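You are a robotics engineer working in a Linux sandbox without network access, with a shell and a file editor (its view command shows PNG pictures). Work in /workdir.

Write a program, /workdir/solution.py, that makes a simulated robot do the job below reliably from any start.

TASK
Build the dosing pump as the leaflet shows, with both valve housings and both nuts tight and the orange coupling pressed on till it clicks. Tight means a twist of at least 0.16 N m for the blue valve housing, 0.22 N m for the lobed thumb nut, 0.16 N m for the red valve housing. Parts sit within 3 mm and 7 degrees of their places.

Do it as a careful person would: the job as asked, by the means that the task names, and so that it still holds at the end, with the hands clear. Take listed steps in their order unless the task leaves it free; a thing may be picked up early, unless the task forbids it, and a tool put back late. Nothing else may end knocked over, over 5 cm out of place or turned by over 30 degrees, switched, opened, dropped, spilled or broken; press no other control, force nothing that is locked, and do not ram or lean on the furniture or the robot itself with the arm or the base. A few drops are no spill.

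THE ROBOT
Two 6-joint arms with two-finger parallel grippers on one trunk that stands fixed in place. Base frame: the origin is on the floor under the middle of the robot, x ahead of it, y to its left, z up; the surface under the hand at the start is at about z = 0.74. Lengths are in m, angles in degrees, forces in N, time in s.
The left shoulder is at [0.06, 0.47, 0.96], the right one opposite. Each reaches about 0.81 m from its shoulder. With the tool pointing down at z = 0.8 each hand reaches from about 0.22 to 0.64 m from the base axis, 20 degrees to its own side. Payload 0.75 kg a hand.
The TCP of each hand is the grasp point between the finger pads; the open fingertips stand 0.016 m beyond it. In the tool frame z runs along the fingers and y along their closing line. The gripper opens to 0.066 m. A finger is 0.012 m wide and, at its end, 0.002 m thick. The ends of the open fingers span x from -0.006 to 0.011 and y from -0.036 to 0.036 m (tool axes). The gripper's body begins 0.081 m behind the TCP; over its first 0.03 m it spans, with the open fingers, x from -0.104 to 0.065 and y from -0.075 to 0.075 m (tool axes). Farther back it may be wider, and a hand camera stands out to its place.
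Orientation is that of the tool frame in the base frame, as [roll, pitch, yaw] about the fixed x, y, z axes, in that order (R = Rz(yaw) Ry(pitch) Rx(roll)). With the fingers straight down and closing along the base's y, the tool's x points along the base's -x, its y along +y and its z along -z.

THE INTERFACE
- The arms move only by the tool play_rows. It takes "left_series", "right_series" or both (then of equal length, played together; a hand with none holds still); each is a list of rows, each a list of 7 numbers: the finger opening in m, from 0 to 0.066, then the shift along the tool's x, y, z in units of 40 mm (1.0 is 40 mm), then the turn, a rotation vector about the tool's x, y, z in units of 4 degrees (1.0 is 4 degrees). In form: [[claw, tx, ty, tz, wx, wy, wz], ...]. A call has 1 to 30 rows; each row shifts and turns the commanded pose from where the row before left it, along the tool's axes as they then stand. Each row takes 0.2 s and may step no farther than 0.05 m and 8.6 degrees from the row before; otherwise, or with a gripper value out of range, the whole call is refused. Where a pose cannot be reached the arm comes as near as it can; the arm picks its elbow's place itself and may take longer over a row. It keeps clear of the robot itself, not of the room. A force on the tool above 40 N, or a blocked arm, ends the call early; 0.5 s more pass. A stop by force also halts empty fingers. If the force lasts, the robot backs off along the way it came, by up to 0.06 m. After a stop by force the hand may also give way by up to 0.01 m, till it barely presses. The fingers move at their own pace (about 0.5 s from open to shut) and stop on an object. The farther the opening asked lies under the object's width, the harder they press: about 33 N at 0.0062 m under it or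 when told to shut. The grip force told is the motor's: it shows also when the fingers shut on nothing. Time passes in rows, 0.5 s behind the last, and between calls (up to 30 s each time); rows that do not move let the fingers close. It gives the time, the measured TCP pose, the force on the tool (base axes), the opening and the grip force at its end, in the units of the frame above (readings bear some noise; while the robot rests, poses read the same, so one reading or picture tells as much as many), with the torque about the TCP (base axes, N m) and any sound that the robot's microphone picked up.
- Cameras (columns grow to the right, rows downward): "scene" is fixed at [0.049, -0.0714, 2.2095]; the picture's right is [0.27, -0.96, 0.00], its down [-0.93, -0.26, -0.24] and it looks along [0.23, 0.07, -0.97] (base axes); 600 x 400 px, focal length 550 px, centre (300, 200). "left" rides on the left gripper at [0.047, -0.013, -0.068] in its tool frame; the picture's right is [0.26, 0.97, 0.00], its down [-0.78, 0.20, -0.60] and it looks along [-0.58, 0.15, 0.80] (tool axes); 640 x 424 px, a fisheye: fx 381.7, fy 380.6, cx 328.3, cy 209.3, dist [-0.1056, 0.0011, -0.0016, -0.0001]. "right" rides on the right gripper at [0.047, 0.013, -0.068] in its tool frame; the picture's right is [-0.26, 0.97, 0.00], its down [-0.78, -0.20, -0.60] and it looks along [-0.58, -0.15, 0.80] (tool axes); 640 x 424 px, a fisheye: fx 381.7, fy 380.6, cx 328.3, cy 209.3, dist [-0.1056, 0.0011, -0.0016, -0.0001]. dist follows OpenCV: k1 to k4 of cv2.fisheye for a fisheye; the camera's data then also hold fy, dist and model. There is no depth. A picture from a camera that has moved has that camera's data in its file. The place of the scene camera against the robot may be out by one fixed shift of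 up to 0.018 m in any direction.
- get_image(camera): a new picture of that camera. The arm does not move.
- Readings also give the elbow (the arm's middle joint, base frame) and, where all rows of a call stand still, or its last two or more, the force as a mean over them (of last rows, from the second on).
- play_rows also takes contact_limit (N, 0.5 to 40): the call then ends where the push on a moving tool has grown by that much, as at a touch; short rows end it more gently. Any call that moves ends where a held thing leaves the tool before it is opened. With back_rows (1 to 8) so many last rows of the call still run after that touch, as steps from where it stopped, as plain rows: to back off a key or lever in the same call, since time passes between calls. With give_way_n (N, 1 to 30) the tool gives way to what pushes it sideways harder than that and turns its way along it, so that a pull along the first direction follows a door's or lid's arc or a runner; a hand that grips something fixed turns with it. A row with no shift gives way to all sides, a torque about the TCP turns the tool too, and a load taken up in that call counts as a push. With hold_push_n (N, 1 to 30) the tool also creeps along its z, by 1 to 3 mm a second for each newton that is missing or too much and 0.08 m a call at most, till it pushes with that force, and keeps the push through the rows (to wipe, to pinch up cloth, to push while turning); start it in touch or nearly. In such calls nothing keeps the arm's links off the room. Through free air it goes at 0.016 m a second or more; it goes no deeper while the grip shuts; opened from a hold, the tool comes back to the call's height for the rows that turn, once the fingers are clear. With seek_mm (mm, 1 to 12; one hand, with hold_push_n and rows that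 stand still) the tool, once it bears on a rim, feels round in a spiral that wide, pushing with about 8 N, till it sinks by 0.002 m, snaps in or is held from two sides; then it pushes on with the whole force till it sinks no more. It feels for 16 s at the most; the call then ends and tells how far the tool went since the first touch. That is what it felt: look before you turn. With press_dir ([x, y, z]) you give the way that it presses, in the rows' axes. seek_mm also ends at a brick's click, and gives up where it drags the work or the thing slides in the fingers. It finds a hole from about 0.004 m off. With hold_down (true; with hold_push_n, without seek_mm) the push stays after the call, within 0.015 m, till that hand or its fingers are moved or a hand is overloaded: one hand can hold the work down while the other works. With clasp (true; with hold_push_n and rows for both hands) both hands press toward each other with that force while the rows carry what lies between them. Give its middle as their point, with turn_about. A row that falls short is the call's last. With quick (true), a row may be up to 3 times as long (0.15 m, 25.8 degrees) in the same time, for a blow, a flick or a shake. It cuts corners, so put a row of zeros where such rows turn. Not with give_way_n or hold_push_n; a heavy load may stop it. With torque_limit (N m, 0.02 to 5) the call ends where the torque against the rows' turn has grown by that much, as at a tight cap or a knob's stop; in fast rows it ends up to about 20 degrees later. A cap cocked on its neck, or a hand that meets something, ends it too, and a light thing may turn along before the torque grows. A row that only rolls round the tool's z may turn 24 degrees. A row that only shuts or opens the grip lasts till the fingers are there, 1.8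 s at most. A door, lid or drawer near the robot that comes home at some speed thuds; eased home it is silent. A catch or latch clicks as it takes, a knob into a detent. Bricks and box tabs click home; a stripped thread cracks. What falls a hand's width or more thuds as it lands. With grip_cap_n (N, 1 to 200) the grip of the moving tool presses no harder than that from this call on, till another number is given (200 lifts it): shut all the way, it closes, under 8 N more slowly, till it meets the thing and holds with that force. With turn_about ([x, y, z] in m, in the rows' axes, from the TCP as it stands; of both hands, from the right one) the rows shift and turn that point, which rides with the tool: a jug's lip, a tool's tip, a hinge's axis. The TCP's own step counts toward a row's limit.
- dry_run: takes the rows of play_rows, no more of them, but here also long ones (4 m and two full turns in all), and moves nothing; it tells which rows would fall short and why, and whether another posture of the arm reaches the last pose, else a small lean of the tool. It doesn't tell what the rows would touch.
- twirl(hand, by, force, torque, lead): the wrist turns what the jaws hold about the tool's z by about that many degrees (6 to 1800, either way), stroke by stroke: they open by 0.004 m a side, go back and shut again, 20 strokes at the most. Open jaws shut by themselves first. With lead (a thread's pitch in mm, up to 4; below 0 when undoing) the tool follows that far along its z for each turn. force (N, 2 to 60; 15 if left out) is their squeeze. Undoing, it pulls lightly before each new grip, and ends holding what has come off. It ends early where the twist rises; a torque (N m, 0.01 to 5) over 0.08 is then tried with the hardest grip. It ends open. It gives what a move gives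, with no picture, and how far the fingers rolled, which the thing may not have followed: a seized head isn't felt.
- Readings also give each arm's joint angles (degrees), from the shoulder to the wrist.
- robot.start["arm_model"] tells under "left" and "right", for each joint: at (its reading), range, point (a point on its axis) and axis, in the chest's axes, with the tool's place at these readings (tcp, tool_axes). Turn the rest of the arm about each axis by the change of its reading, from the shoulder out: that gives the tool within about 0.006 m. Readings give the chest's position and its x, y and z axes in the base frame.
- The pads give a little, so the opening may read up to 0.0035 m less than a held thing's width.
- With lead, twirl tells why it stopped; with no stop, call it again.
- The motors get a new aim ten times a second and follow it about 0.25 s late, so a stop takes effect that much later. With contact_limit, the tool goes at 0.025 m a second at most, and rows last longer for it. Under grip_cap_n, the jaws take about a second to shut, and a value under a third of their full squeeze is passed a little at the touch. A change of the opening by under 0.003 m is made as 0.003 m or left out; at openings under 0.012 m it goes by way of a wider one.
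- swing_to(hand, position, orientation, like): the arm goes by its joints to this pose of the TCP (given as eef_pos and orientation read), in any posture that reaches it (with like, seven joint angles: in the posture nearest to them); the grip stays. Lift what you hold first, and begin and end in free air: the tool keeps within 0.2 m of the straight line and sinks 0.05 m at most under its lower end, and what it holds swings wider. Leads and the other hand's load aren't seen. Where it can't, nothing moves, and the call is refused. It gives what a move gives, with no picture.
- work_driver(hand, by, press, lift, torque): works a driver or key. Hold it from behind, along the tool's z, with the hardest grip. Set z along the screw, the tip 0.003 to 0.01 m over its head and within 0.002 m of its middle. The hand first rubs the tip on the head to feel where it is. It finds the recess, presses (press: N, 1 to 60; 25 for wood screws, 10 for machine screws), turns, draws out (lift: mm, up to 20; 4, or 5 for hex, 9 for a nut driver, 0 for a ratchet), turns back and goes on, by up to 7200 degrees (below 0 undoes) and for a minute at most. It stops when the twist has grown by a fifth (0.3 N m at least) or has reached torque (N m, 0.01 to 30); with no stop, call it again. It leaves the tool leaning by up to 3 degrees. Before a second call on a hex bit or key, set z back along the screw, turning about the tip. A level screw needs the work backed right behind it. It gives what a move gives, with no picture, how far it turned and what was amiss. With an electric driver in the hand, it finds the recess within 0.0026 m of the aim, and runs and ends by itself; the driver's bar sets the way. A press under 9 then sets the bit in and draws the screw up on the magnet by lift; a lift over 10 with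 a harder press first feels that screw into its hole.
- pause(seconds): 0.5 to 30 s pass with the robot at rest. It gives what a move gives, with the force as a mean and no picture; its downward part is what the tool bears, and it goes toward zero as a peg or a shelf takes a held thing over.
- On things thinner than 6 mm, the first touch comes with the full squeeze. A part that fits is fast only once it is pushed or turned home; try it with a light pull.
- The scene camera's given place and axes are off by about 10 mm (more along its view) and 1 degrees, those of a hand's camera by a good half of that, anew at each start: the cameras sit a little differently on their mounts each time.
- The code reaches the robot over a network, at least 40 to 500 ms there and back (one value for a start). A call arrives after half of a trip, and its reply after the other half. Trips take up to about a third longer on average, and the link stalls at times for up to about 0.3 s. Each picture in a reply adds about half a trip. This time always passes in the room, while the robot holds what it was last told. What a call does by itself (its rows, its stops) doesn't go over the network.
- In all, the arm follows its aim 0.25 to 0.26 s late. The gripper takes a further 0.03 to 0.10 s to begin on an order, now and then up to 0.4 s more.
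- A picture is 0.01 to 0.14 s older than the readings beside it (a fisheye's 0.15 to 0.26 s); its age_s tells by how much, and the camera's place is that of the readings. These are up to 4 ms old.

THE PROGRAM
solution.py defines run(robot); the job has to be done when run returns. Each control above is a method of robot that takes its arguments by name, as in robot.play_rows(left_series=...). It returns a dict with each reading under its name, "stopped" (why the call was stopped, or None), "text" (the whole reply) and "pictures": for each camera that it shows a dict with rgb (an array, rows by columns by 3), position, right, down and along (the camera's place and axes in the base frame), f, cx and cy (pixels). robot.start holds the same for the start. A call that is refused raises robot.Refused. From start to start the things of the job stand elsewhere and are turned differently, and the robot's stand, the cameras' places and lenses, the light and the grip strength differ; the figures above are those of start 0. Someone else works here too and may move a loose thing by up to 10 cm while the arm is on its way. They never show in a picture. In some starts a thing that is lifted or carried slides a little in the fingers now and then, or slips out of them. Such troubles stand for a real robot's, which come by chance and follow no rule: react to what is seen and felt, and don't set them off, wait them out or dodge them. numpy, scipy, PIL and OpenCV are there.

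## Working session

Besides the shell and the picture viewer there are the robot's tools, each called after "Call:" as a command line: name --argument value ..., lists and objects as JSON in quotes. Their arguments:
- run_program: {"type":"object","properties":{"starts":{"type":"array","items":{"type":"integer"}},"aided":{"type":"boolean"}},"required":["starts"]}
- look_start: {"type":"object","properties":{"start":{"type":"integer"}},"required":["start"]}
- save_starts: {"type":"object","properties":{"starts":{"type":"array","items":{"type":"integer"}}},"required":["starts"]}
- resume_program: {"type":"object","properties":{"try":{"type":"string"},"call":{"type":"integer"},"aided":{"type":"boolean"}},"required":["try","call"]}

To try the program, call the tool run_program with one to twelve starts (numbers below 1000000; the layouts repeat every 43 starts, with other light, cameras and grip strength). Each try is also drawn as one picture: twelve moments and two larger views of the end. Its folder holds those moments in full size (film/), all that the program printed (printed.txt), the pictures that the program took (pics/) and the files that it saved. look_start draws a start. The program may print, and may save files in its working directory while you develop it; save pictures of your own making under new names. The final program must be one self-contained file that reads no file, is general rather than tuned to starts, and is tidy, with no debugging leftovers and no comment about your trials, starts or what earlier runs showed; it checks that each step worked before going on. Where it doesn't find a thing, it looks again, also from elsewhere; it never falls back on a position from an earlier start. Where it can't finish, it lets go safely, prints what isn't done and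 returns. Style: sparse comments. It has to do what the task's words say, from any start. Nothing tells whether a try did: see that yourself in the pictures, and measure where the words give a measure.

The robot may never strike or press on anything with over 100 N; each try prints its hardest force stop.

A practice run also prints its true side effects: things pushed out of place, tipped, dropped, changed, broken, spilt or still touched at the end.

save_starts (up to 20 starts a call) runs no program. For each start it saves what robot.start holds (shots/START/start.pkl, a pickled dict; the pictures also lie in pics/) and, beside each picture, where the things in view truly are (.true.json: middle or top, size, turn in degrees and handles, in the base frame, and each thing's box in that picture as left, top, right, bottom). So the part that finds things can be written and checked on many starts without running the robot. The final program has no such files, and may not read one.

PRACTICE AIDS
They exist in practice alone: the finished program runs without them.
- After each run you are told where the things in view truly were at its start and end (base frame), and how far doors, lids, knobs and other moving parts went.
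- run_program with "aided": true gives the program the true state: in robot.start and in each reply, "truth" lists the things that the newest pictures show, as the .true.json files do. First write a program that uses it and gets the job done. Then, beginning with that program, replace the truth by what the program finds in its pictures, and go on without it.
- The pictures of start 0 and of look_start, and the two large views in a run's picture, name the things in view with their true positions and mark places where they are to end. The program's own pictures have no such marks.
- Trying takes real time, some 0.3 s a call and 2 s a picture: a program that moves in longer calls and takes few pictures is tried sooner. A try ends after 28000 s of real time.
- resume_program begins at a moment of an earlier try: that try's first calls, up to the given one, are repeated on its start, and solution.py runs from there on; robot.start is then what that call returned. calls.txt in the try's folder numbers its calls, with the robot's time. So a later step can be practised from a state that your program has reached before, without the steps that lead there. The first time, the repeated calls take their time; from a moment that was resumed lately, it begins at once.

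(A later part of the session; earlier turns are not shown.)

View /tmp/a.png

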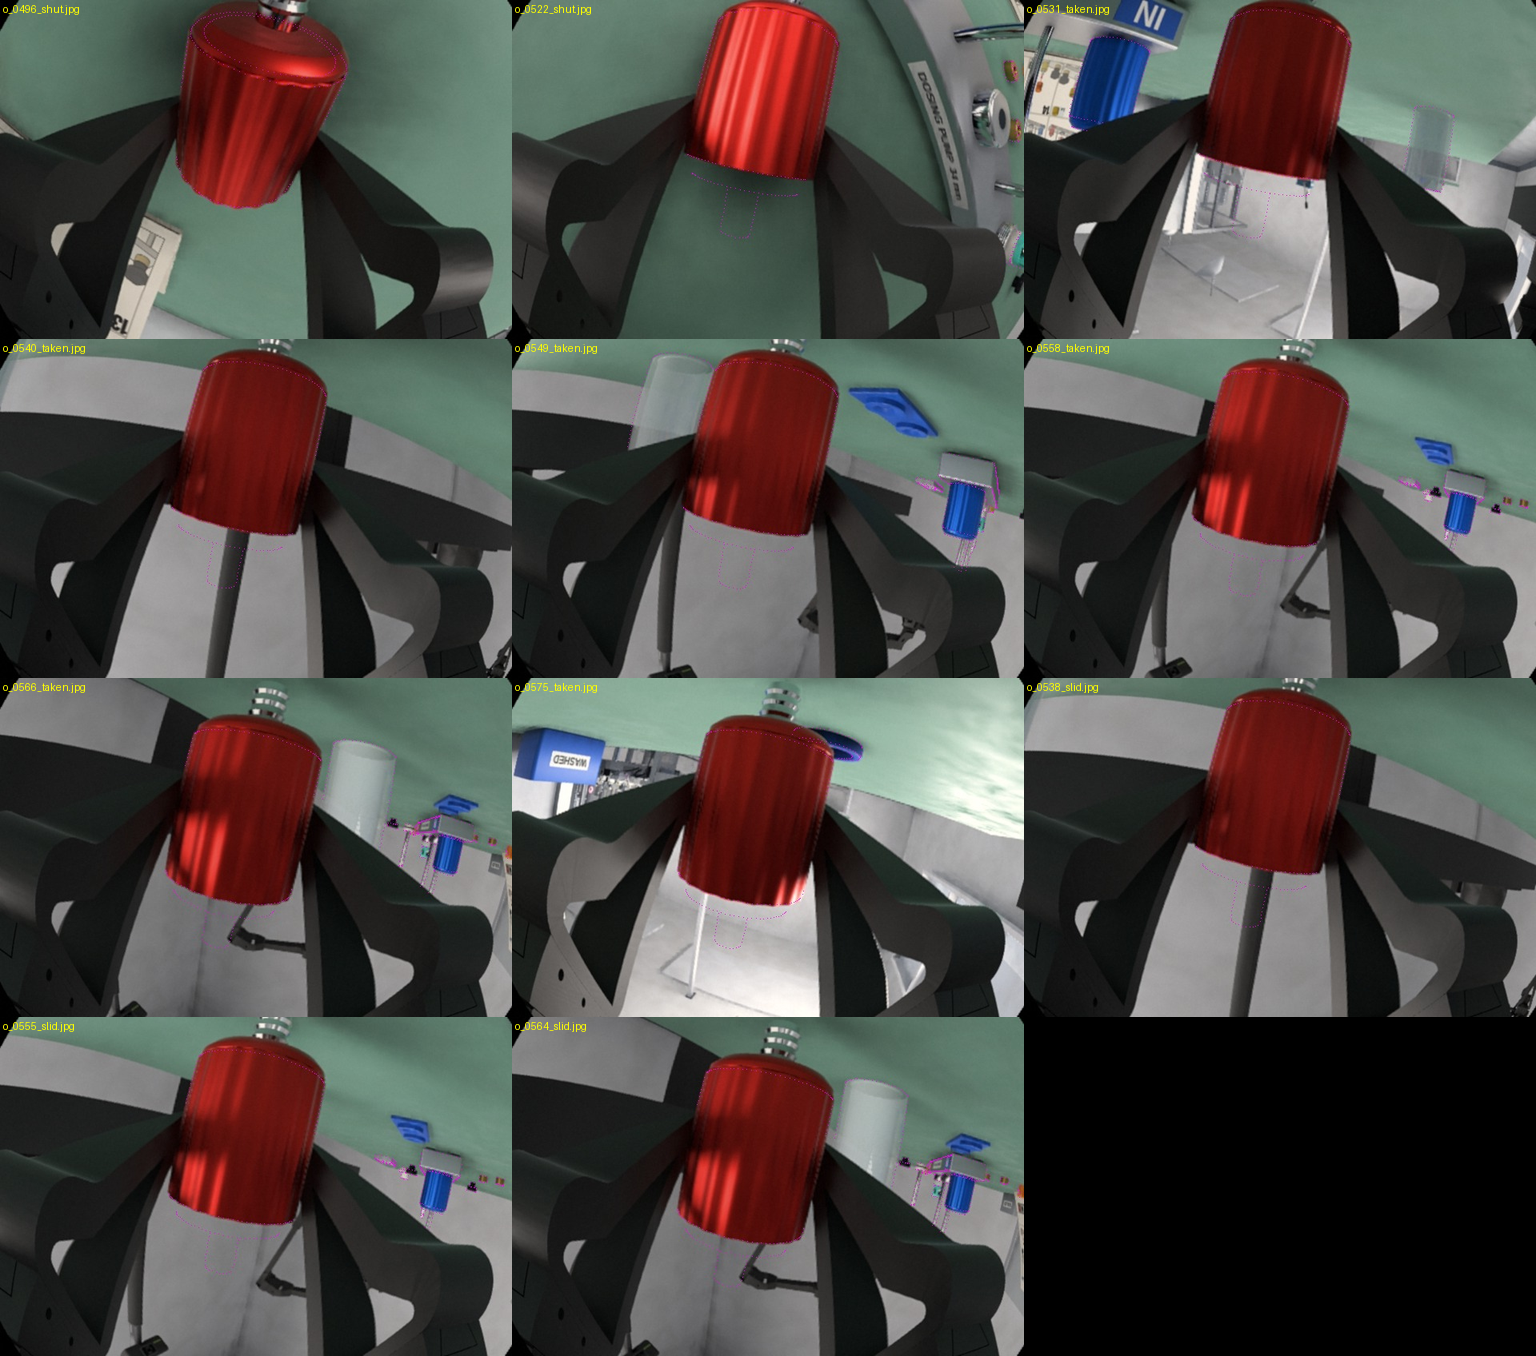

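```bash
cd /workdir; cat src/e_find.py
```

```text
# ---------------------------------------------------------------- finding things

# kind: how many there are, their colour
STOCK = {'cage': (2, 'teal'), 'coupling': (1, 'orange'), 'sleeve': (1, 'yellow'), 'spacer': (2, 'yellow'),
         'nut': (2, 'dark'), 'seal': (1, 'blue'), 'blue': (1, 'blue'), 'red': (1, 'red'), 'base': (1, 'pale'),
         'yoke': (1, 'pale'), 'gland': (1, 'pale'), 'piston': (1, 'pale'), 'barrel': (1, 'pale'),
         'seat': (2, 'pale'), 'ball': (2, 'pale')}
NAMES = {kind: kind + ' housing' * (kind in ('blue', 'red')) for kind in STOCK}
LANDMARKS = ('cage', 'coupling', 'sleeve', 'spacer', 'nut', 'seal', 'gland', 'seat')
# The leans at which a thing that has fallen can come to rest, besides upright.
LEANS = {'seat': (90, 180), 'cage': (90, 180), 'blue': (90, 180), 'red': (90, 180), 'coupling': (90, 180),
         'barrel': (90,), 'spacer': (90,), 'sleeve': (90,), 'piston': (96.4,), 'gland': (90, 118.4, 180), 'nut': (64, 90, 180)}
FLAT = np.array([15, 15, 0.01, 1e-4, 1e-4, 0.3])


def standing(p, yaw=0.0):
    return frame((p[0], p[1], TABLE), rot_z(yaw))


def lying(kind, p, yaw, lean=90 * DEG):
    shape, axes = SHAPES[kind], rot_z(yaw) @ rot_y(lean)
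    heart = axes[:, 2] * min(shape.height / 2, 25)
    return frame((p[0] - heart[0], p[1] - heart[1], TABLE - (shape.corners @ axes[2]).min()), axes)


def fallen(kind, p):
    """The poses other than upright in which a thing can rest at p."""
    return [lying(kind, p, yaw * DEG, lean * DEG) for lean in LEANS.get(kind, ())
            for yaw in range(0, 360 if lean < 180 else 1, 10 if kind == 'piston' else 20)]


class Patch:
    """How well a thing's silhouette agrees with the colours of one picture."""

    def __init__(self, view, body):
        self.share = self.score = self.weight = self.clear = self.own = 0.0
        self.gone = False
        uv = view.project(apply(body.pose, body.shape.corners))
        if not view.within(view.project(body.middle), -30):
            return
        band = int(np.clip(4 / view.scale(body.middle), 3, 12))
        origin = np.int32(uv.min(0)) - band - 2
        size = np.int32(uv.max(0)) + band + 3 - origin
        shape = np.zeros(size[::-1], np.uint8)
        prisms = body.shape.prisms[:1] if body.kind in ('red', 'base') else body.shape.prisms
        for prism in prisms:
            view.paint(shape, apply(body.pose, prism.corners), origin, bent=len(prism.poly) == 4)
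        if body.kind == 'seal':
            holes = [np.zeros_like(shape) for _ in range(2)]
            for hole, z in zip(holes, (1, body.shape.height - 1)):
                view.paint(hole, apply(body.pose, body.shape.marks[0] * [1, 1, 0] + z * UP), origin)
            shape &= 1 - (holes[0] & holes[1])
        around = cv2.dilate(shape, cv2.getStructuringElement(cv2.MORPH_ELLIPSE, (2 * band + 1,) * 2)) > shape
        open_, own, mat = (crop(m, origin, size) for m in
                           (~view.hidden, view.colour[STOCK[body.kind][1]], view.colour['mat']))
        inside, around = (shape > 0) & open_, around & open_
        if inside.sum() < 15 or around.sum() < 15:
            return
        self.share, self.clear, self.own = inside.sum() / shape.sum(), mat[around].mean(), own[inside].mean()
        self.score = (self.own + 1 - mat[inside].mean()) / 2 - own[around].mean() - 0.3 * (1 - self.clear)
        self.gone = min(self.share, self.clear, mat[inside].mean()) > 0.93 and view.scale(body.middle) < 0.9
        self.weight = self.share ** 2 / view.scale(body.middle) if self.share > 0.4 else 0.0


def crop(mask, origin, size):
    out = np.zeros(size[::-1], bool)
    low, high = np.maximum(origin, 0), np.minimum(origin + size, mask.shape[::-1])
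    if (high > low).all():
        out[low[1] - origin[1]:high[1] - origin[1], low[0] - origin[0]:high[0] - origin[0]] = \
            mask[low[1]:high[1], low[0]:high[0]]
    return out


def best_views(views, body, count):
    return sorted(views, key=lambda view: -Patch(view, body).weight)[:count]


def agreement(views, body):
    """The silhouette's score over the pictures, minding most those in which nothing is in the way."""
    patches = [Patch(view, body) for view in views]
    weight = np.array([p.weight * (0.15 + p.clear) for p in patches])
    return weight @ [p.score for p in patches] / (weight.sum() + 0.05)


def climb(views, body, steps):
    """Slides and turns the thing on the bench to where its silhouette agrees best."""
    views = best_views(views, body, 5)
    moves = [np.eye(6)[0], np.eye(6)[1]]
    if body.kind in ('base', 'yoke') or is_lying(body.pose):
        moves.append(np.eye(6)[5] / max(body.shape.radius, body.shape.height / 3))
    best = agreement(views, body)
    for step in steps:
        for _ in range(8):
            before = best
            for move in moves:
                for sign in (1, -1):
                    middle = frame(body.middle)
                    trial = Body(body.kind, nudged(middle, sign * step * move) @ inv(middle) @ body.pose)
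                    score = agreement(views, trial)
                    if score > best:
                        best, body.pose = score, trial.pose
                        break
            if best == before:
                break
    return best


def mat_at_barb(views, body, pose):
    """How much of the mat shows where the red housing's barb would be."""
    barb, views = apply(pose, np.linspace(54, 66, 7)[:, None] * UP), best_views(views, body, 4)
    return np.mean([view.pick(view.colour['mat'], view.project(barb)) for view in views])


def refine(views, body, others):
    """Fits a thing on the bench to its edges; tells how well they agree."""
    def support(pose):
        return np.mean([Sight.of(view, Body(body.kind, pose), 2.5, others).support(pose) for view in views])

    views = best_views(views, body, 4)
    doubt = FLAT * [0.4, 0.4, 1, 1, 1, 1 if body.kind in ('nut', 'yoke') or is_lying(body.pose) else 1e-3]
    spins = np.arange(0, 72, 12) * DEG if body.kind == 'nut' else [0]
    probes = [Body(body.kind, body.pose @ frame(R=rot_z(spin))) for spin in spins]
    for probe in probes:
        fit(views, probe, doubt, others, (8, 4, 2.5))
    body.pose = max((probe.pose for probe in probes), key=support)
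    return support(body.pose)


def way_up(views, body, others):
    """Finds in which way a thing that may have fallen has come to rest; tells how well its edges agree."""
    probes = [Body(body.kind, pose) for pose in [body.pose, standing(body.middle)] + fallen(body.kind, body.middle)]
    distinct, ranked = [], []
    for probe in sorted(probes, key=lambda probe: -climb(views, probe, (4, 1.5))):
        if len(distinct) < 8 and all(length(probe.pose[:3, 2] - axis) > 0.35 for axis in distinct):
            distinct.append(probe.pose[:3, 2])
            refine(views, probe, others)
            alone = [Body(body.kind, probe.pose) for _ in views]
            support = np.mean([fit([view], b, spread(0.7, 0.3), others, (4, 2.5))[0].support(b.pose) for view, b in zip(views, alone)])
            # The few edges of an upturned seat fit an upright one too.
            handicap = 0.4 * (body.kind == 'seat' and probe.pose[2, 2] < -0.9)
            ranked.append((support + agreement(views, probe) - handicap, support, probe.pose))
    note('  ways', *['%.0f/%.0f %.2f %.2f;' % (lean(T) / DEG, heading(T[:, 2]) / DEG, s, t - s) for t, s, T in sorted(ranked, key=front, reverse=True)[:5]])
    _, support, body.pose = max(ranked, key=front)
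    return support


def guesses(view, kind, anyhow=False):
    """Places where a patch of the picture might be a thing of this kind, with their scores."""
    shape = SHAPES[kind]
    mask = cv2.morphologyEx(np.uint8(view.colour[STOCK[kind][1]] & ~view.hidden), cv2.MORPH_CLOSE, np.ones((3, 3)))
    out = []
    for contour in cv2.findContours(mask, cv2.RETR_LIST, cv2.CHAIN_APPROX_NONE)[0]:
        moments = cv2.moments(contour)
        if moments['m00'] < 25 or cv2.contourArea(contour, True) > 0:
            continue
        z = TABLE + {'base': 20, 'red': 21, 'piston': 40}.get(kind, shape.height / 2)
        p = view.ground(np.array([moments['m10'], moments['m01']]) / moments['m00'], z)
        area = moments['m00'] * view.scale(p) ** 2 / shape.area
        if not (172 < p[0] < 850 and abs(p[1]) < 750 and 0.25 < area < 3):
            continue
        rim = view.ground(contour[:, 0], z)[:, :2]
        if kind in ('base', 'yoke'):
            centre, sides, angle = cv2.minAreaRect(np.float32(rim))
            yaw = wrap(2 * (angle * DEG + (sides[0] > sides[1]) * np.pi / 2)) / 2
            poses = [standing(centre, yaw)] + [standing(p, yaw * DEG) for yaw in range(-75, 91, 15)]
        elif kind == 'red':
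            poses = [standing(p)] + [lying(kind, p, yaw * DEG) for yaw in range(0, 180, 15)]
        elif kind == 'piston':
            foot = view.ground(contour[:, 0], TABLE)
            near = foot[length(foot - view.eye).argmin()]
            poses = [standing(near + shape.radius * unit((near - view.eye) * [1, 1, 0]))]
        else:
            poses = [standing(p)]
        poses += fallen(kind, p) if anyhow else []
        body = max((Body(kind, pose) for pose in poses), key=lambda b: Patch(view, b).score)
        patch = Patch(view, body)
        if patch.score > 0.15 and patch.clear > 0.3:
            out.append((patch, body))
    return out


def apart(a, b):
    """Whether two things on the bench leave each other room."""
    for one, other in ((a, b), (b, a)):
        prism = one.shape.prisms[0]
        p = apply(inv(one.pose), other.middle)
        if lean(one.pose) < 0.5 and (prism.normal @ p[:2] - prism.offset).max() < 8:
            return False
    return length((a.middle - b.middle)[:2]) > 20


def search(views, kinds, known=()):
    """The things of these kinds that the pictures show, best first."""
    found = []
    for kind in kinds:
        tried = []
        for patch, body in sorted((g for view in views for g in guesses(view, kind, bool(known))), key=lambda g: -g[0].score):
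            if len(tried) > 12 or any(length(body.middle - p) < 6 for p in tried):
                continue
            tried.append(body.middle)
            if all(apart(body, other) for other in known) and agreement(views, body) > 0.1:
                climb(views, body, (8, 3, 1) if kind in ('base', 'yoke', 'piston') else (2, 1))
                tried.append(body.middle)
                found.append((agreement(views, body), body))
    chosen = []
    for score, body in sorted(found, key=lambda f: -f[0]):
        body.score = score
        others = list(known) + chosen
        if (score > 0.3 and body.middle[0] > (172 if known else 185) and sum(b.kind == body.kind for b in others) < STOCK[body.kind][0]
                and all(apart(body, other) for other in others)):
            chosen.append(body)
    return chosen


# ---------------------------------------------------------------- calibration

def landmarks(views):
    """Things seen in several pictures, each with its edges there; needs no calibration."""
    groups = []
    seen = [(patch.score, view, body) for view in views for kind in LANDMARKS for patch, body in guesses(view, kind)
            if patch.score > 0.55 and patch.share > 0.9]
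    taken = []
    for _, view, body in sorted(seen, key=lambda s: -s[0]):
        if any(view is v and not apart(body, b) for v, b in taken):
            continue
        taken.append((view, body))
        sight = fit([view], body, FLAT)[0]
        for first, sights in groups:
            if first.kind == body.kind and length(first.middle - body.middle) < 35:
                sights.append(sight)
                break
        else:
            groups.append((body, [sight]))
    return [group for group in groups if len(group[1]) > 1]


def adjust(arms, groups, widths):
    """Finds the arms' errors and the things' places that agree best with the edges seen."""
    views = list({id(s.view): s.view for _, sights in groups for s in sights}.values())
    for width in widths:
        size = 18 * len(arms) + 6 * len(groups) + 6 * len(views)
        prior = np.r_[np.tile(ARM_DOUBT, len(arms)), np.tile(FLAT * [9, 9, 1, 1, 1, 1], len(groups)),
                      np.tile(spread(0.25, 0.06), len(views))] ** -2
        H, b = np.diag(prior), np.zeros(size)
        b[:18 * len(arms)] = -np.concatenate([arm.error for arm in arms]) * prior[:18 * len(arms)]
        slopes = [view.arm.camera_slopes(view) for view in views]
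        for k, (body, sights) in enumerate(groups):
            for sight in sights:
                sight.reweigh(body.pose, width)
                dH, db = sight.equations(body.pose)
                v, a = views.index(sight.view), arms.index(sight.view.arm)
                lever = -np.eye(6)
                lever[:3, 3:] = cross(np.eye(3), sight.view.eye - body.pose[:3, 3]).T
                J = np.hstack([lever @ slopes[v], np.eye(6), lever])
                at = np.r_[18 * a + np.arange(18), 18 * len(arms) + 6 * k + np.arange(6),
                           size - 6 * len(views) + 6 * v + np.arange(6)]
                trust = 2 / np.sqrt(len(sight.P) / 8 + 1)
                H[np.ix_(at, at)] += trust * J.T @ dH @ J
                b[at] += trust * J.T @ db
        x = np.linalg.solve(H, b)
        for a, arm in enumerate(arms):
            arm.error = arm.error + x[18 * a:18 * a + 18]
        for k, (body, _) in enumerate(groups):
            body.pose = nudged(body.pose, x[18 * len(arms) + 6 * k:][:6])
        for view in views:
            view.locate()


def calibrate(arms, views):
    """Works out the arms' errors from the pictures; tells the things that they show."""
    if not arms[0].calibrated:
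        adjust(arms, landmarks(views), (40, 20, 10, 6, 4, 2, 1.5))
    for arm in arms:
        arm.calibrated = True
    for reaches in ((6, 4), (3, 2)):
        for view in views:
            view.settle()
        found = search(views, list(STOCK))
        for reach in reaches:
            groups = [(b, [Sight.of(v, b, reach, found) for v in views if v.within(v.project(b.middle), -60)])
                      for b in found if b.kind not in ('red', 'ball', 'nut')]
            adjust(arms, [(b, [s for s in sights if len(s.P) > 8]) for b, sights in groups], (reach, reach / 2))
    return found
```

```bash
cd /workdir; cat src/c_vision.py
```

```text
# ---------------------------------------------------------------- pictures

def against_mat(rgb):
    """Log redness, blueness and brightness, each relative to the green mat near by."""
    log = np.log(cv2.GaussianBlur(rgb.astype(np.float32), (0, 0), 0.8) + 8)
    full = np.dstack([log[..., 0] - log[..., 1], log[..., 2] - log[..., 1], log[..., 1]])
    small = full[::4, ::4]
    u, v, w = small.transpose(2, 0, 1)
    green = (u < -0.1) & (u > -0.6) & (v < 0.12) & (v > -0.4) & (w > 3.9) & (u + v < -0.2)
    if green.sum() < 50:
        return full - np.float32([-0.3, -0.07, 5.1])
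    usual = np.median(small[green], 0)
    mat = cv2.erode(np.float32(green & (length(small[..., :2] - usual[:2]) < 0.07)), np.ones((3, 3)))[..., None]
    both = np.dstack([small * mat, mat])
    near, far = cv2.GaussianBlur(both, (0, 0), 5), cv2.GaussianBlur(both, (0, 0), 18)
    wide = (far[..., :3] + 1e-3 * usual) / (far[..., 3:] + 1e-3)
    local = (near[..., :3] + 0.02 * wide) / (near[..., 3:] + 0.02)
    return full - cv2.resize(np.float32(local), rgb.shape[1::-1])


def colours(rgb):
    u, v, w = against_mat(rgb).transpose(2, 0, 1)
    warm, dark = (u > 0.15) & (v < -0.2), (w < -0.85) & (abs(u - 0.2) < 0.3) & (abs(v - 0.15) < 0.3)
    return {'mat': (np.hypot(u, v) < 0.075) & (w > -0.85),
            'red': (u > 0.7) & (v > -0.3),
            'orange': warm & (u > 0.65) & (v < -0.3),
            'yellow': warm & (u <= 0.65),
            'blue': (v > 0.36) & (u < 0.08),
            'teal': (u < -0.2) & (abs(v) < 0.2),
            'dark': dark,
            'pale': (u > 0.065) & (u < 0.5) & (v > -0.15) & (v < 0.33) & ~dark}


class View:
    """A hand camera's picture with the readings that go with it."""

    def __init__(self, arm, picture):
        self.arm, self.joints, self.opening = arm, arm.joints, arm.opening
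        self.read = camera_frame(picture) @ inv(arm.mount)
        self.f = np.array([picture['f'], picture['fy']])
        self.centre = np.array([picture['cx'], picture['cy']])
        self.dist = np.r_[np.asarray(picture['dist'])[::-1], 1]
        self.rgb = picture['rgb']
        self.size = np.array(self.rgb.shape[1::-1])
        soft = cv2.GaussianBlur(self.rgb.astype(np.float32), (0, 0), 0.6)
        self.image = soft @ np.float32([[1 / 3, 1.8, 0], [1 / 3, -1.8, -1.8], [1 / 3, 0, 1.8]])
        self.colour = colours(self.rgb)
        self.settle()

    def locate(self):
        self.tool = self.arm.true_pose(self.read, self.joints)
        self.pose = self.tool @ self.arm.camera()
        self.eye = self.pose[:3, 3]

    def moved(self, tool):
        """The view as it would be from another pose of the tool, to tell what would show."""
        other = copy(self)
        other.pose = tool @ self.arm.camera()
        other.eye = other.pose[:3, 3]
        return other

    def settle(self):
        """Takes over the arm's present calibration."""
        self.locate()
        hidden = np.zeros(self.rgb.shape[:2], np.uint8)
        for side in (1, -1):
            for piece in FINGER:
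                self.paint(hidden, apply(self.tool, on_finger(piece, side, self.opening)), bent=True)
        grow = 7 if self.arm.calibrated else 41
        self.hidden = cv2.dilate(hidden, np.ones((grow, grow), np.uint8)) > 0
        self.hidden |= ~self.within(np.mgrid[:self.size[0], :self.size[1]].T, 2)

    def cover(self, bodies):
        for body in bodies:
            for prism in body.shape.prisms:
                P = apply(body.pose, prism.corners)
                if self.within(self.project(P)).any():
                    self.paint(self.hidden.view(np.uint8), P, bent=len(P) == 8)

    def project(self, P):
        Q = (P - self.eye) @ self.pose[:3, :3]
        r = length(Q[..., :2]) + 1e-9
        angle = np.minimum(np.arctan2(r, Q[..., 2]), 1.45)
        return Q[..., :2] * (angle * np.polyval(self.dist, angle ** 2) / r)[..., None] * self.f + self.centre

    def ground(self, uv, z):
        m = (np.asarray(uv, float) - self.centre) / self.f
        angle = bent = length(m) + 1e-9
        for _ in range(8):
            angle = bent / np.polyval(self.dist, angle ** 2)
        ray = np.concatenate([m * (np.sin(angle) / bent)[..., None], np.cos(angle)[..., None]], -1)
        ray = ray @ self.pose[:3, :3].T
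        return self.eye + ray * ((z - self.eye[2]) / np.minimum(ray[..., 2], -0.05))[..., None]

    def paint(self, mask, P, origin=(0, 0), bent=False):
        if bent:
            P = (P[:, None, None] + (P[:, None] - P[:, None, None]) * np.linspace(0, 0.5, 3)[:, None]).reshape(-1, 3)
        cv2.fillConvexPoly(mask, cv2.convexHull(np.int32((self.project(P) - origin) * 8)), 1, shift=3)

    def pick(self, mask, uv):
        i = np.clip(np.round(uv).astype(int), 0, self.size - 1)
        return mask[i[..., 1], i[..., 0]]

    def within(self, uv, border=5):
        return ((uv > border) & (uv < self.size - border)).all(-1) & (length((uv - self.centre) / self.f) < 0.88)

    def scale(self, p):
        """Millimetres per pixel at a point."""
        return length(p - self.eye) / self.f[0]

    def shows(self, P, others=()):
        uv = self.project(P)
        seen = self.within(uv) & ~self.pick(self.hidden, uv)
        for body in others:
            to = body.middle - self.eye
            near = length(cross(unit(P - self.eye), to)) < np.hypot(body.shape.radius, body.shape.height / 2) + 2
            near &= seen
            if near.any():
                back = inv(body.pose)
                eye, Q = apply(back, self.eye), apply(back, P[near])
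                seen[near] = ~body.shape.hides(eye, Q + 2.5 * unit(eye - Q), 0.7)
        return seen

    @cached_property
    def to_edges(self):
        """For each of eight directions, how far each pixel is from an edge that runs across it."""
        soft = cv2.GaussianBlur(self.image, (0, 0), 0.7)
        dx, dy = (cv2.Sobel(soft, -1, *order, scale=0.25) for order in ((1, 0), (0, 1)))
        ways = np.float32([(np.cos(a), np.sin(a)) for a in np.arange(8) * np.pi / 8])
        slopes = np.array([length(c * dx + s * dy) for c, s in ways])
        least, out = np.maximum(0.85 * slopes.max(0), 8), []
        for slope, way in zip(slopes, ways):
            beside = np.maximum(*(ndimage.shift(slope, sign * way[::-1], order=1) for sign in (1, -1)))
            out.append(cv2.distanceTransform(np.uint8(slope < np.maximum(least, beside)), cv2.DIST_L2, 3))
        return np.array(out)

    def across(self, P, along):
        """The normals in the picture of lines through these points."""
        return unit(self.project(P + 0.1 * along) - self.project(P))[:, ::-1] * [1, -1]

    def nearness(self, uv, normal, width):
        """How near each pixel is to an edge with that normal; neutral where the view is blocked."""
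        way = np.round(np.arctan2(normal[:, 1], normal[:, 0]) * 8 / np.pi).astype(int) % 8
        u, v = np.clip(np.round(uv).astype(int), 0, self.size - 1).transpose(2, 0, 1)
        return np.where(self.hidden[v, u], 0.3, np.exp(-0.5 * (self.to_edges[way, v, u] / width) ** 2))

    def seek_edges(self, P, along, reach):
        """For each point, the normal of its line in the picture, the nearest edge on it and its strength."""
        uv, normal = self.project(P), self.across(P, along)
        tangent = normal[:, ::-1] * [-1, 1]
        t = np.arange(-reach - 1.5, reach + 1.51, 0.5)
        profile = 0
        for aside in (-0.8, 0, 0.8):
            p = np.float32((uv + aside * tangent)[:, None] + t[:, None] * normal[:, None])
            profile = profile + cv2.remap(self.image, p[..., 0], p[..., 1], cv2.INTER_LINEAR) / 3
        slope, t = length(profile[:, 4:] - profile[:, :-4]), t[3:-3]
        peak = (slope[:, 1:-1] >= slope[:, :-2]) & (slope[:, 1:-1] > slope[:, 2:])
        worth = np.sqrt(slope[:, 1:-1]) * peak * np.exp(-0.7 * (t / reach) ** 2)
        i, j = np.arange(len(P)), worth.argmax(1)
        a, b, c = slope[i, j], slope[i, j + 1], slope[i, j + 2]
        off = t[j] + np.clip(0.25 * (a - c) / np.minimum(a - 2 * b + c, -1e-6), -0.5, 0.5)
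        return normal, uv + off[:, None] * normal, b * peak[i, j]


def camera_frame(picture):
    u, _, v = np.linalg.svd(np.array([picture['right'], picture['down'], picture['along']]).T)
    return frame(np.array(picture['position']) * 1000, u @ v)


class Sight:
    """The edges of one thing as found in one picture."""

    def __init__(self, view, pose, P, along, reach):
        self.view, self.expected = view, len(P)
        self.P, self.along, self.normal, self.found = P, along, P[:, :2], P[:, :2]
        if len(P):
            normal, found, strength = view.seek_edges(apply(pose, P), along @ pose[:3, :3].T, reach)
            good = strength > 7
            self.P, self.along, self.normal, self.found = P[good], along[good], normal[good], found[good]
        self.weight = np.ones(len(self.P))

    @classmethod
    def of(cls, view, body, reach, others=()):
        P, along = body.shape.outline(apply(inv(body.pose), view.eye), 3 * view.scale(body.middle))
        seen = view.shows(apply(body.pose, P), [b for b in others if b is not body])
        return cls(view, body.pose, P[seen], along[seen], reach)

    def miss(self, pose):
        return ((self.view.project(apply(pose, self.P)) - self.found) * self.normal).sum(1)

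    def reweigh(self, pose, width):
        self.weight = 1 / (1 + (self.miss(pose) / width) ** 2) ** 2

    def support(self, pose):
        return (abs(self.miss(pose)) < 1.0).sum() / max(self.expected, 30)

    def equations(self, pose):
        """Normal equations for a nudge of the thing."""
        P = apply(pose, self.P)
        uv = self.view.project(P + 0.05 * np.vstack([np.zeros(3), np.eye(3)])[:, None])
        slope = ((uv[1:] - uv[0]) * self.normal).sum(-1).T / 0.05
        J = np.hstack([slope, cross(P - pose[:3, 3], slope)])
        weighted = J.T * self.weight
        return weighted @ J, -weighted @ ((uv[0] - self.found) * self.normal).sum(1)


class Traced:
    """A thing's outline just as one picture shows it, free of the model's small faults."""

    def __init__(self, view, body, others):
        sight, self.height = Sight.of(view, body, 3, others), body.shape.height
        miss = sight.miss(body.pose)
        across = at_height(sight.normal, 0) @ view.pose[:3, :3].T @ body.pose[:3, :3]
        sight.P = sight.P + across
        P = sight.P - across * (1 + miss / (sight.miss(body.pose) - miss))[:, None]
        self.P, self.along = P[abs(miss) < 2.5], sight.along[abs(miss) < 2.5]

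    def outline(self, eye, step):
        return self.P, self.along


def scan(view, body, others, spins, slides, width):
    """The poses, out of so many turns and a grid of slides, in which the thing's outline best meets the edges."""
    P, along = body.shape.outline(apply(inv(body.pose), view.eye), 5 * view.scale(body.middle))
    P, along = apply(body.pose, P), along @ body.pose[:3, :3].T
    seen = np.flatnonzero(view.shows(P, others))
    if len(seen) < 10:
        return []
    P, along, flat = P[seen[::len(seen) // 250 + 1]], along[seen[::len(seen) // 250 + 1]], slides.reshape(-1, 3)
    score = np.array([view.nearness(view.project(apply(spin, P) + flat[:, None]),
                                    view.across(apply(spin, P), along @ spin[:3, :3].T), width).mean(1) for spin in spins])
    score = score.reshape(len(spins), *slides.shape[:2])
    peaks = np.flatnonzero(score == ndimage.maximum_filter(score, (3, 5, 5)))
    return [shifted(spins[i // len(flat)] @ body.pose, flat[i % len(flat)])
            for i in peaks[np.argsort(-score.flat[peaks])][:5]]


def fit(views, body, doubt, others=(), reaches=(6, 3, 2), hinge=None):
    """Moves the body onto its edges; doubt says how far it may be off along and about the hinge's axes."""
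    start, A = body.pose, np.eye(6)
    if hinge is not None:
        A[:3, 3:] = cross(np.eye(3), hinge[:3, 3] - start[:3, 3]).T
        A = np.kron(np.eye(2), hinge[:3, :3].T) @ A
    prior = A.T @ np.diag(1 / doubt ** 2) @ A
    for reach in reaches:
        sights = [Sight.of(view, body, reach, others) for view in views]
        for width in (reach, reach / 2, reach / 2.5):
            H, b = prior.copy(), prior @ gap(body.pose, start)
            for sight in sights:
                sight.reweigh(body.pose, width)
                dH, db = sight.equations(body.pose)
                trust = 1 / (1 + len(sight.P) / 60)
                H, b = H + trust * dH, b + trust * db
            body.pose = nudged(body.pose, np.linalg.solve(H, b))
    return sights


def match(view, body, others, doubt, span, turns=(0,)):
    """Seeks the thing within span of its pose; tells how well its edges agree, how many do, and its pose."""
    others, scale = [b for b in others if b is not body], view.scale(body.middle)

    def settled(pose, reaches):
        probe = Body(body.kind, pose, body.shape)
        sight = fit([view], probe, doubt, others, reaches)[0]
        moved = gap(body.pose, probe.pose)
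        cost = 0.003 * length(moved[:2]) + (body.kind == 'base') * abs(moved[5]) * 22 / np.sqrt(len(sight.P) + 1)
        return sight.support(probe.pose) - cost, len(sight.P), probe.pose

    step = max(2.5 * scale, span / 14)
    line = np.arange(-int(span / step), int(span / step) + 1) * step
    poses = scan(view, body, others, [swung(np.eye(4), body.middle, a) for a in turns],
                 np.array([[(x, y, 0) for y in line] for x in line]), max(2.0, 0.6 * step / scale))
    best = max((settled(pose, (6, 4, 2.5)) for pose in [body.pose] + poses), key=front)
    steps = 1.4 * np.array([(1, 0, 0), (-1, 0, 0), (0, 1, 0), (0, -1, 0)])
    return max([best] + [settled(shifted(best[2], step), (3, 2.5)) for step in steps], key=front)


def track(view, body, others, hinge, most):
    """A held thing's pose: as before, unless the edges that tell two poses apart show that it slid or tipped."""
    P, along, tips = body.shape.P, body.shape.along, body.kind != 'ball'

    def settled(pose, doubt):
        probe = Body(body.kind, pose, body.shape)
        return fit([view], probe, np.array(doubt), others, (5, 3, 2.5), hinge)[0].support(probe.pose), probe.pose

    def edges(pose):
        Q = apply(pose, P)
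        uv, normal = view.project(Q), view.across(Q, along @ pose[:3, :3].T)
        return uv, normal, view.shows(Q, others), view.nearness(uv[None], normal, 1.5)[0]

    def favour(pose):
        (uv, normal, seen, near), (uv1, _, seen1, near1) = edges(stay), edges(pose)
        telling = seen & seen1 & (abs(((uv1 - uv) * normal).sum(1)) > 2.5)
        return (near1 - near)[telling].sum() / (telling.sum() + 20)

    support, stay = settled(body.pose, [0.2, 0.3, 0.4, 0.003, 0.01, 0.003])
    spins = [hinge @ frame(R=rot_y(tip * DEG)) @ inv(hinge) for tip in (range(-24, 25, 2) if tips else [0])]
    poses = scan(view, body, others, spins, np.arange(4, -most, -1.0)[:, None, None] * UP, 2.5)
    found = [settled(pose, [0.4, 0.3, 2, 0.004, 0.05 if tips else 0.004, 0.004]) for pose in poses]
    return max([(0.33, support, stay)] + [(favour(pose), s, pose) for s, pose in found if s > support], key=front)
```

```bash
cd /workdir; cat dev/t_sv.py; cat dev/fake.py; cat dev/build.sh; cat dev/ed.py; ls runs | wc -l; du -sh runs; ls runs | sed 's/_start.*//' | uniq -c | tr '\n' ' '
```

```text
# re-runs the survey's vision on the pictures of earlier runs and compares with the truth
from rp import *
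LONG={'valve seat':'seat','valve ball':'ball','ball cage':'cage','brass spacer':'spacer','barrel seal':'seal','pump barrel':'barrel','pump piston':'piston','rod gland':'gland','pump yoke':'yoke','stroke sleeve':'sleeve','blue valve housing':'blue','red valve housing':'red','lobed thumb nut':'nut','rod coupling':'coupling','pump block':'base'}
for name in sys.argv[1:]:
    r=Run(name); job=r.job(0); n0=r.cks[0]['n']
    for a in job.arms: a.error=np.zeros(18); a.calibrated=False
    views=[r.view(job,n) for n in sorted(r.pic) if n<=n0][:20]
    t0=time.time(); found=calibrate(job.arms,views)
    T={}
    for n in sorted(r.truth):
        if n<=n0:
            for t in r.truth[n]: T[(t['name'],round(t['centre'][0],2),round(t['centre'][1],2))]=t
    err=[]
    for b in found:
        c=[length(np.array(t['centre'][:2])*1000-b.middle[:2]) for t in T.values() if LONG.get(t['name'])==b.kind]
        err.append((round(min(c,default=999)),b.kind,round(b.score,2)))
    print(name,len(views),len(found),'%.0fs'%(time.time()-t0),sorted(err)[-3:],'lowest',sorted((e[2],e[1]) for e in err)[:3],[e for e in err if e[1]=='base'],flush=True)
import sys,pickle,time; sys.path.insert(0,'/workdir/dev')
from sol import *
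np.set_printoptions(precision=2,suppress=True,linewidth=200)
class Fake:
    def __init__(s,start): s.start=start
NAMES={'valve seat':'seat','valve ball':'ball','ball cage':'cage','brass spacer':'spacer','barrel seal':'seal','pump barrel':'barrel','pump piston':'piston','rod gland':'gland','pump yoke':'yoke','stroke sleeve':'sleeve','blue valve housing':'blue','red valve housing':'red','lobed thumb nut':'nut'}
def load(path):
    s,rec=pickle.load(open(path,'rb')); r=Fake(s); arms={n:Arm(r,n) for n in ('left','right')}; views=[]; truth={}
    for n,reply,pic,tr in rec:
        a=arms[n]; a.note(reply)
        if a.mount is None: a.mount=inv(a.read)@camera_frame(pic)
        views.append(View(a,pic))
        for t in tr or []: truth[tuple(t['centre'])]=(NAMES.get(t['name'],t['name']),np.array(t['centre'])*1000,t)
    return list(arms.values()),views,list(truth.values())
def draw(view,bodies,up=1,box=None,hid=False):
    im=view.rgb.copy()
    if hid: im[view.hidden]=im[view.hidden]//2+np.uint8([60,0,60])
    o=np.zeros(2)
    if box is not None: im=im[box[1]:box[3],box[0]:box[2]]; o=np.array(box[:2])
    im=cv2.resize(im,None,fx=up,fy=up,interpolation=cv2.INTER_CUBIC)
    for b in bodies:
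        P,_=b.shape.outline(apply(inv(b.pose),view.eye),3*view.scale(b.middle)); P=apply(b.pose,P); P=P[view.shows(P,[x for x in bodies if x is not b])]
        for u in (view.project(P)-o+0.5)*up-0.5: cv2.circle(im,tuple(np.int32(np.round(u))),1 if up>1 else 0,(255,0,255),-1)
    return im
def save(ims,cols,path='/tmp/a.png',flip=True,scale=1):
    h=max(i.shape[0] for i in ims); w=max(i.shape[1] for i in ims); W=np.zeros((h*((len(ims)+cols-1)//cols),w*cols,3),np.uint8)
    for k,i in enumerate(ims): W[k//cols*h:k//cols*h+i.shape[0],k%cols*w:k%cols*w+i.shape[1]]=i[::-1,::-1] if flip else i
    cv2.imwrite(path,cv2.resize(W,None,fx=scale,fy=scale,interpolation=cv2.INTER_AREA)[...,::-1])
#!/bin/bash
# usage: build.sh [extra files...]
cd /workdir; cat src/*.py "$@" > /tmp/built.py && python3 -m py_compile /tmp/built.py && cp /tmp/built.py solution.py && cat src/*.py > dev/sol.py
def sub(path,a,b,n=1):
    path='/workdir/src/'+{'a':'a_geometry','b':'b_shapes','c':'c_vision','d':'d_arm','e':'e_find','f':'f_room','g':'g_plan','h':'h_job'}[path]+'.py'
    s=open(path).read(); assert s.count(a)>=1,(path,a); assert n!=1 or s.count(a)==1,('many',a); open(path,'w').write(s.replace(a,b))
def between(path,a,b,new):
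    path='/workdir/src/'+{'a':'a_geometry','b':'b_shapes','c':'c_vision','d':'d_arm','e':'e_find','f':'f_room','g':'g_plan','h':'h_job'}[path]+'.py'
    s=open(path).read(); i=s.index(a); j=s.index(b,i+1) if b else len(s); open(path,'w').write(s[:i]+new+s[j:])
122
5.2G	runs
      1 002       1 003       1 004       2 005       1 006      12 007       2 008       1 009       1 010       1 011       1 012       1 013       1 014       1 015       1 016       1 017       1 018       1 019       1 020       1 021       1 022       1 023       1 024       1 025       2 026       1 027       1 028       1 029       1 030       1 031       3 032       1 033      12 034      12 035       1 036       1 037       1 038      12 039       1 040      12 041       2 042       6 043       1 044       1 045      12 046 
```

```bash
cd /workdir; cat src/a_geometry.py | sed -n 1,116p; cat src/f_room.py
```

```text
"""Builds the dosing pump. Lengths are in mm and angles in radians, except in the robot's calls."""
import time
from contextlib import suppress
from copy import copy
from functools import cached_property
from itertools import islice, product, takewhile

import cv2
import numpy as np
from scipy import ndimage
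from scipy.optimize import linear_sum_assignment
from scipy.spatial.transform import Rotation

TABLE = 740.0
DEG = np.pi / 180
UP = np.array([0.0, 0.0, 1.0])


class Trouble(Exception):
    """A step that did not work out."""


# ---------------------------------------------------------------- geometry

def frame(p=(0, 0, 0), R=np.eye(3)):
    T = np.eye(4)
    T[:3, :3], T[:3, 3] = R, p
    return T


def inv(T):
    return frame(-T[:3, :3].T @ T[:3, 3], T[:3, :3].T)


def apply(T, P):
    return np.asarray(P) @ T[:3, :3].T + T[:3, 3]


def rot_z(a):
    c, s = np.cos(a), np.sin(a)
    return np.array([[c, -s, 0], [s, c, 0], [0, 0, 1]])


def rot_y(a):
    c, s = np.cos(a), np.sin(a)
    return np.array([[c, 0, s], [0, 1, 0], [-s, 0, c]])


def rot(v):
    return cv2.Rodrigues(np.array(v, float))[0]


def rotvec(R):
    return Rotation.from_matrix(R).as_rotvec()


def nudged(T, x):
    """T shifted by x[:3] and turned by x[3:] about its own origin, both in the outer axes."""
    return frame(T[:3, 3] + x[:3], rot(x[3:]) @ T[:3, :3])


def shifted(T, d):
    return frame(T[:3, 3] + d, T[:3, :3])


def swung(T, centre, angle):
    """T turned about the upright through centre."""
    return frame(centre, rot_z(angle)) @ frame(-centre) @ T


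def gap(A, B):
    """The nudge that takes A to B."""
    return np.r_[B[:3, 3] - A[:3, 3], rotvec(B[:3, :3] @ A[:3, :3].T)]


def front(items):
    return items[0]


def length(v):
    return np.linalg.norm(v, axis=-1)


def unit(v):
    return v / (length(v)[..., None] + 1e-12)


def cross(a, b):
    return a[..., [1, 2, 0]] * b[..., [2, 0, 1]] - a[..., [2, 0, 1]] * b[..., [1, 2, 0]]


def wrap(a):
    return (a + np.pi) % (2 * np.pi) - np.pi


def lean(T):
    return np.arccos(np.clip(T[2, 2], -1, 1))


def is_lying(T):
    return abs(T[2, 2]) < 0.5


def heading(v):
    return np.arctan2(v[1], v[0])


def pointing(azimuth, tilt):
    """Tool axes: fingers down, tilted toward the azimuth, closing level, the camera behind."""
    return rot_z(azimuth) @ rot_y(np.pi - tilt)


def spread(shift, turn):
    return np.r_[np.ones(3) * shift, np.ones(3) * turn * DEG]


# ---------------------------------------------------------------- room for the hand

CELL, CORNER, CELLS = 2.0, np.array([60.0, -780.0]), (430, 780)
PLATFORM = np.array([174.0, 0, 865.0])
MARGINS = (1, 3, 5, 8, 12, 18)


def block(xs, ys, zs, step=6.0):
    grid = np.meshgrid(*[np.linspace(a, b, int((b - a) / step) + 2) for a, b in (xs, ys, zs)])
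    P = np.stack(grid, -1).reshape(-1, 3)
    return P[((P == P.min(0)) | (P == P.max(0))).any(1)]


PAD_CORNERS = np.array([[-6, 0, 16], [11, 0, 16]])
HAND_POINTS = np.vstack([block((-37, 30), (-75, 75), (-111, -81)), block((-104, -37), (-20, 20), (-111, -86)),
                         block((30, 65), (-25, 25), (-105, -70)), block((-42, 42), (-45, 45), (-220, -111), 9)])
FINGER_POINTS = np.vstack([(piece[:4] + (piece[4:8] - piece[:4]) * t).T @ [(1 - a) * (1 - b), (1 - a) * b, a * (1 - b), a * b]
                           for piece in (FINGER[0], FINGER[1][[0, 1, 2, 3, 8, 9, 10, 11]], FINGER[1][8:])
                           for t in np.linspace(0, 1, 13)
                           for a in np.linspace(0, 1, 7) for b in np.linspace(0, 1, 3)] + [PAD_CORNERS])


def hand_points(opening):
    return np.vstack([HAND_POINTS, on_finger(FINGER_POINTS, 1, opening), on_finger(FINGER_POINTS, -1, opening)])


def cell(P):
    i = ((P[..., :2] - CORNER) / CELL + 0.5).astype(int)
    return np.clip(i[..., 0], 0, CELLS[0] - 1), np.clip(i[..., 1], 0, CELLS[1] - 1)


def disc(radius):
    return cv2.getStructuringElement(cv2.MORPH_ELLIPSE, (2 * int(round(radius / CELL)) + 1,) * 2)


def stamp(heights, body):
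    for prism in body.shape.prisms:
        P = apply(body.pose, prism.corners)
        mask = np.zeros(CELLS, np.uint8)
        cv2.fillConvexPoly(mask, cv2.convexHull(np.int32((P[:, :2] - CORNER)[:, ::-1] / CELL * 8)), 1, shift=3)
        heights[mask > 0] = np.maximum(heights[mask > 0], P[:, 2].max())


def bare_mat(views):
    P = np.dstack([*(np.mgrid[:CELLS[0], :CELLS[1]] * CELL + CORNER[:, None, None]), np.full(CELLS, TABLE)])
    seen, bare = np.zeros(CELLS), np.zeros(CELLS)
    for view in views:
        uv = view.project(P)
        clear = view.within(uv) & ~view.pick(view.hidden, uv)
        seen += clear
        bare += clear & view.pick(view.colour['mat'], uv)
    return (bare > 0) & (bare >= 0.2 * seen)


def clutter(mat, bodies):
    """Heights for what covers the mat besides the parts: low for small things, a steep wall for large ones."""
    parts = np.zeros(CELLS, np.float32)
    for body in bodies:
        stamp(parts, body)
    on_bench = np.maximum.accumulate(cv2.morphologyEx(np.uint8(mat), cv2.MORPH_OPEN, disc(8)), 0) > 0
    covered = np.uint8(on_bench & ~mat & (cv2.dilate(parts, disc(8)) == 0))
    wall = cv2.distanceTransform(cv2.morphologyEx(covered, cv2.MORPH_OPEN, disc(30)), cv2.DIST_L2, 5) * CELL
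    ground = np.float32(TABLE + np.minimum(4 * wall, 260) + 6 * cv2.morphologyEx(covered, cv2.MORPH_OPEN, disc(4)))
    ground[~on_bench] = TABLE - 1
    ground[:cell(PLATFORM)[0]] = PLATFORM[2]
    return ground


class Room:
    """A height map of all that stands on the bench, widened by each of the margins."""

    def __init__(self, ground, bodies):
        heights = ground.copy()
        for body in bodies:
            stamp(heights, body)
        self.maps = [cv2.dilate(heights, disc(margin)) for margin in MARGINS]

    def clearance(self, T, points):
        """The widest margin that the hand keeps; close to the fingertips less is asked for underneath."""
        P = apply(T, points)
        at, leeway = cell(P), 0.25 * (16 - points[:, 2])
        kept = 0
        for margin, heights in zip(MARGINS, self.maps):
            if (P[:, 2] - heights[at] < np.minimum(margin, leeway)).any():
                break
            kept = margin
        return kept

    def meets(self, bodies):
        """Whether any of these things would stand on, or close by, something in the room."""
        heights = np.zeros(CELLS, np.float32)
        for body in bodies:
            stamp(heights, body)
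        return (self.maps[2][heights > 0] > TABLE).any()

    def passable(self, arm, path, points):
        for a, b in zip(path, path[1:]):
            for q in np.linspace(a, b, int(abs(b - a).max() / (1.5 * DEG)) + 2):
                P = apply(arm.true_at(q), points)
                if (P[:, 2] < self.maps[-2][cell(P)] + 14).any():
                    return False
        return True

    def rising(self, arm, T, points):
        """Joint readings above T, step by step; at the end of its reach the hand leans as it rises."""
        out, axis = [], rot_z(heading(T[:3, 3] - arm.shoulder))[:, 1]
        for _ in range(12):
            for angle in (0, -4, 4, -8, 8, -12):
                above = frame(T[:3, 3] + 20 * UP, rot(angle * DEG * axis) @ T[:3, :3])
                q = arm.solve(above)
                if q is not None and (angle == 0 or self.clearance(above, points) > 3):
                    break
            else:
                break
            T = above
            out.append(q)
        return out

    def route(self, arm, goal, points):
        """Joint readings that lead up, across and down onto the goal."""
        end = arm.solve(goal)
        if end is None:
            raise Trouble('a place is out of reach')
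        up, down = ([q] + self.rising(arm, T, points) for q, T in ((arm.joints, arm.pose), (end, goal)))
        home, choices = arm.home(), []
        for i in range(len(up)):
            for j in range(len(down)):
                if self.passable(arm, [up[i]] * 2, points) and self.passable(arm, [down[j]] * 2, points):
                    choices.append((i, j))
        for pull in (0, 0.25, 0.5, 1):
            for i, j in sorted(choices, key=lambda c: sum(c) + 0.1 * abs(c[0] - c[1]))[::2]:
                drawn = [q + pull * (home - q) * [0, 1, 1, 0, 0, 0] for q in (up[i], down[j])] if pull else []
                path = up[1:i + 1][::-2][::-1] + drawn + down[j:0:-2] + [end]
                if self.passable(arm, [up[i], *drawn, down[j]], points):
                    if arm.allows(path):
                        return path
                    break
        raise Trouble('no free way for the hand')
```

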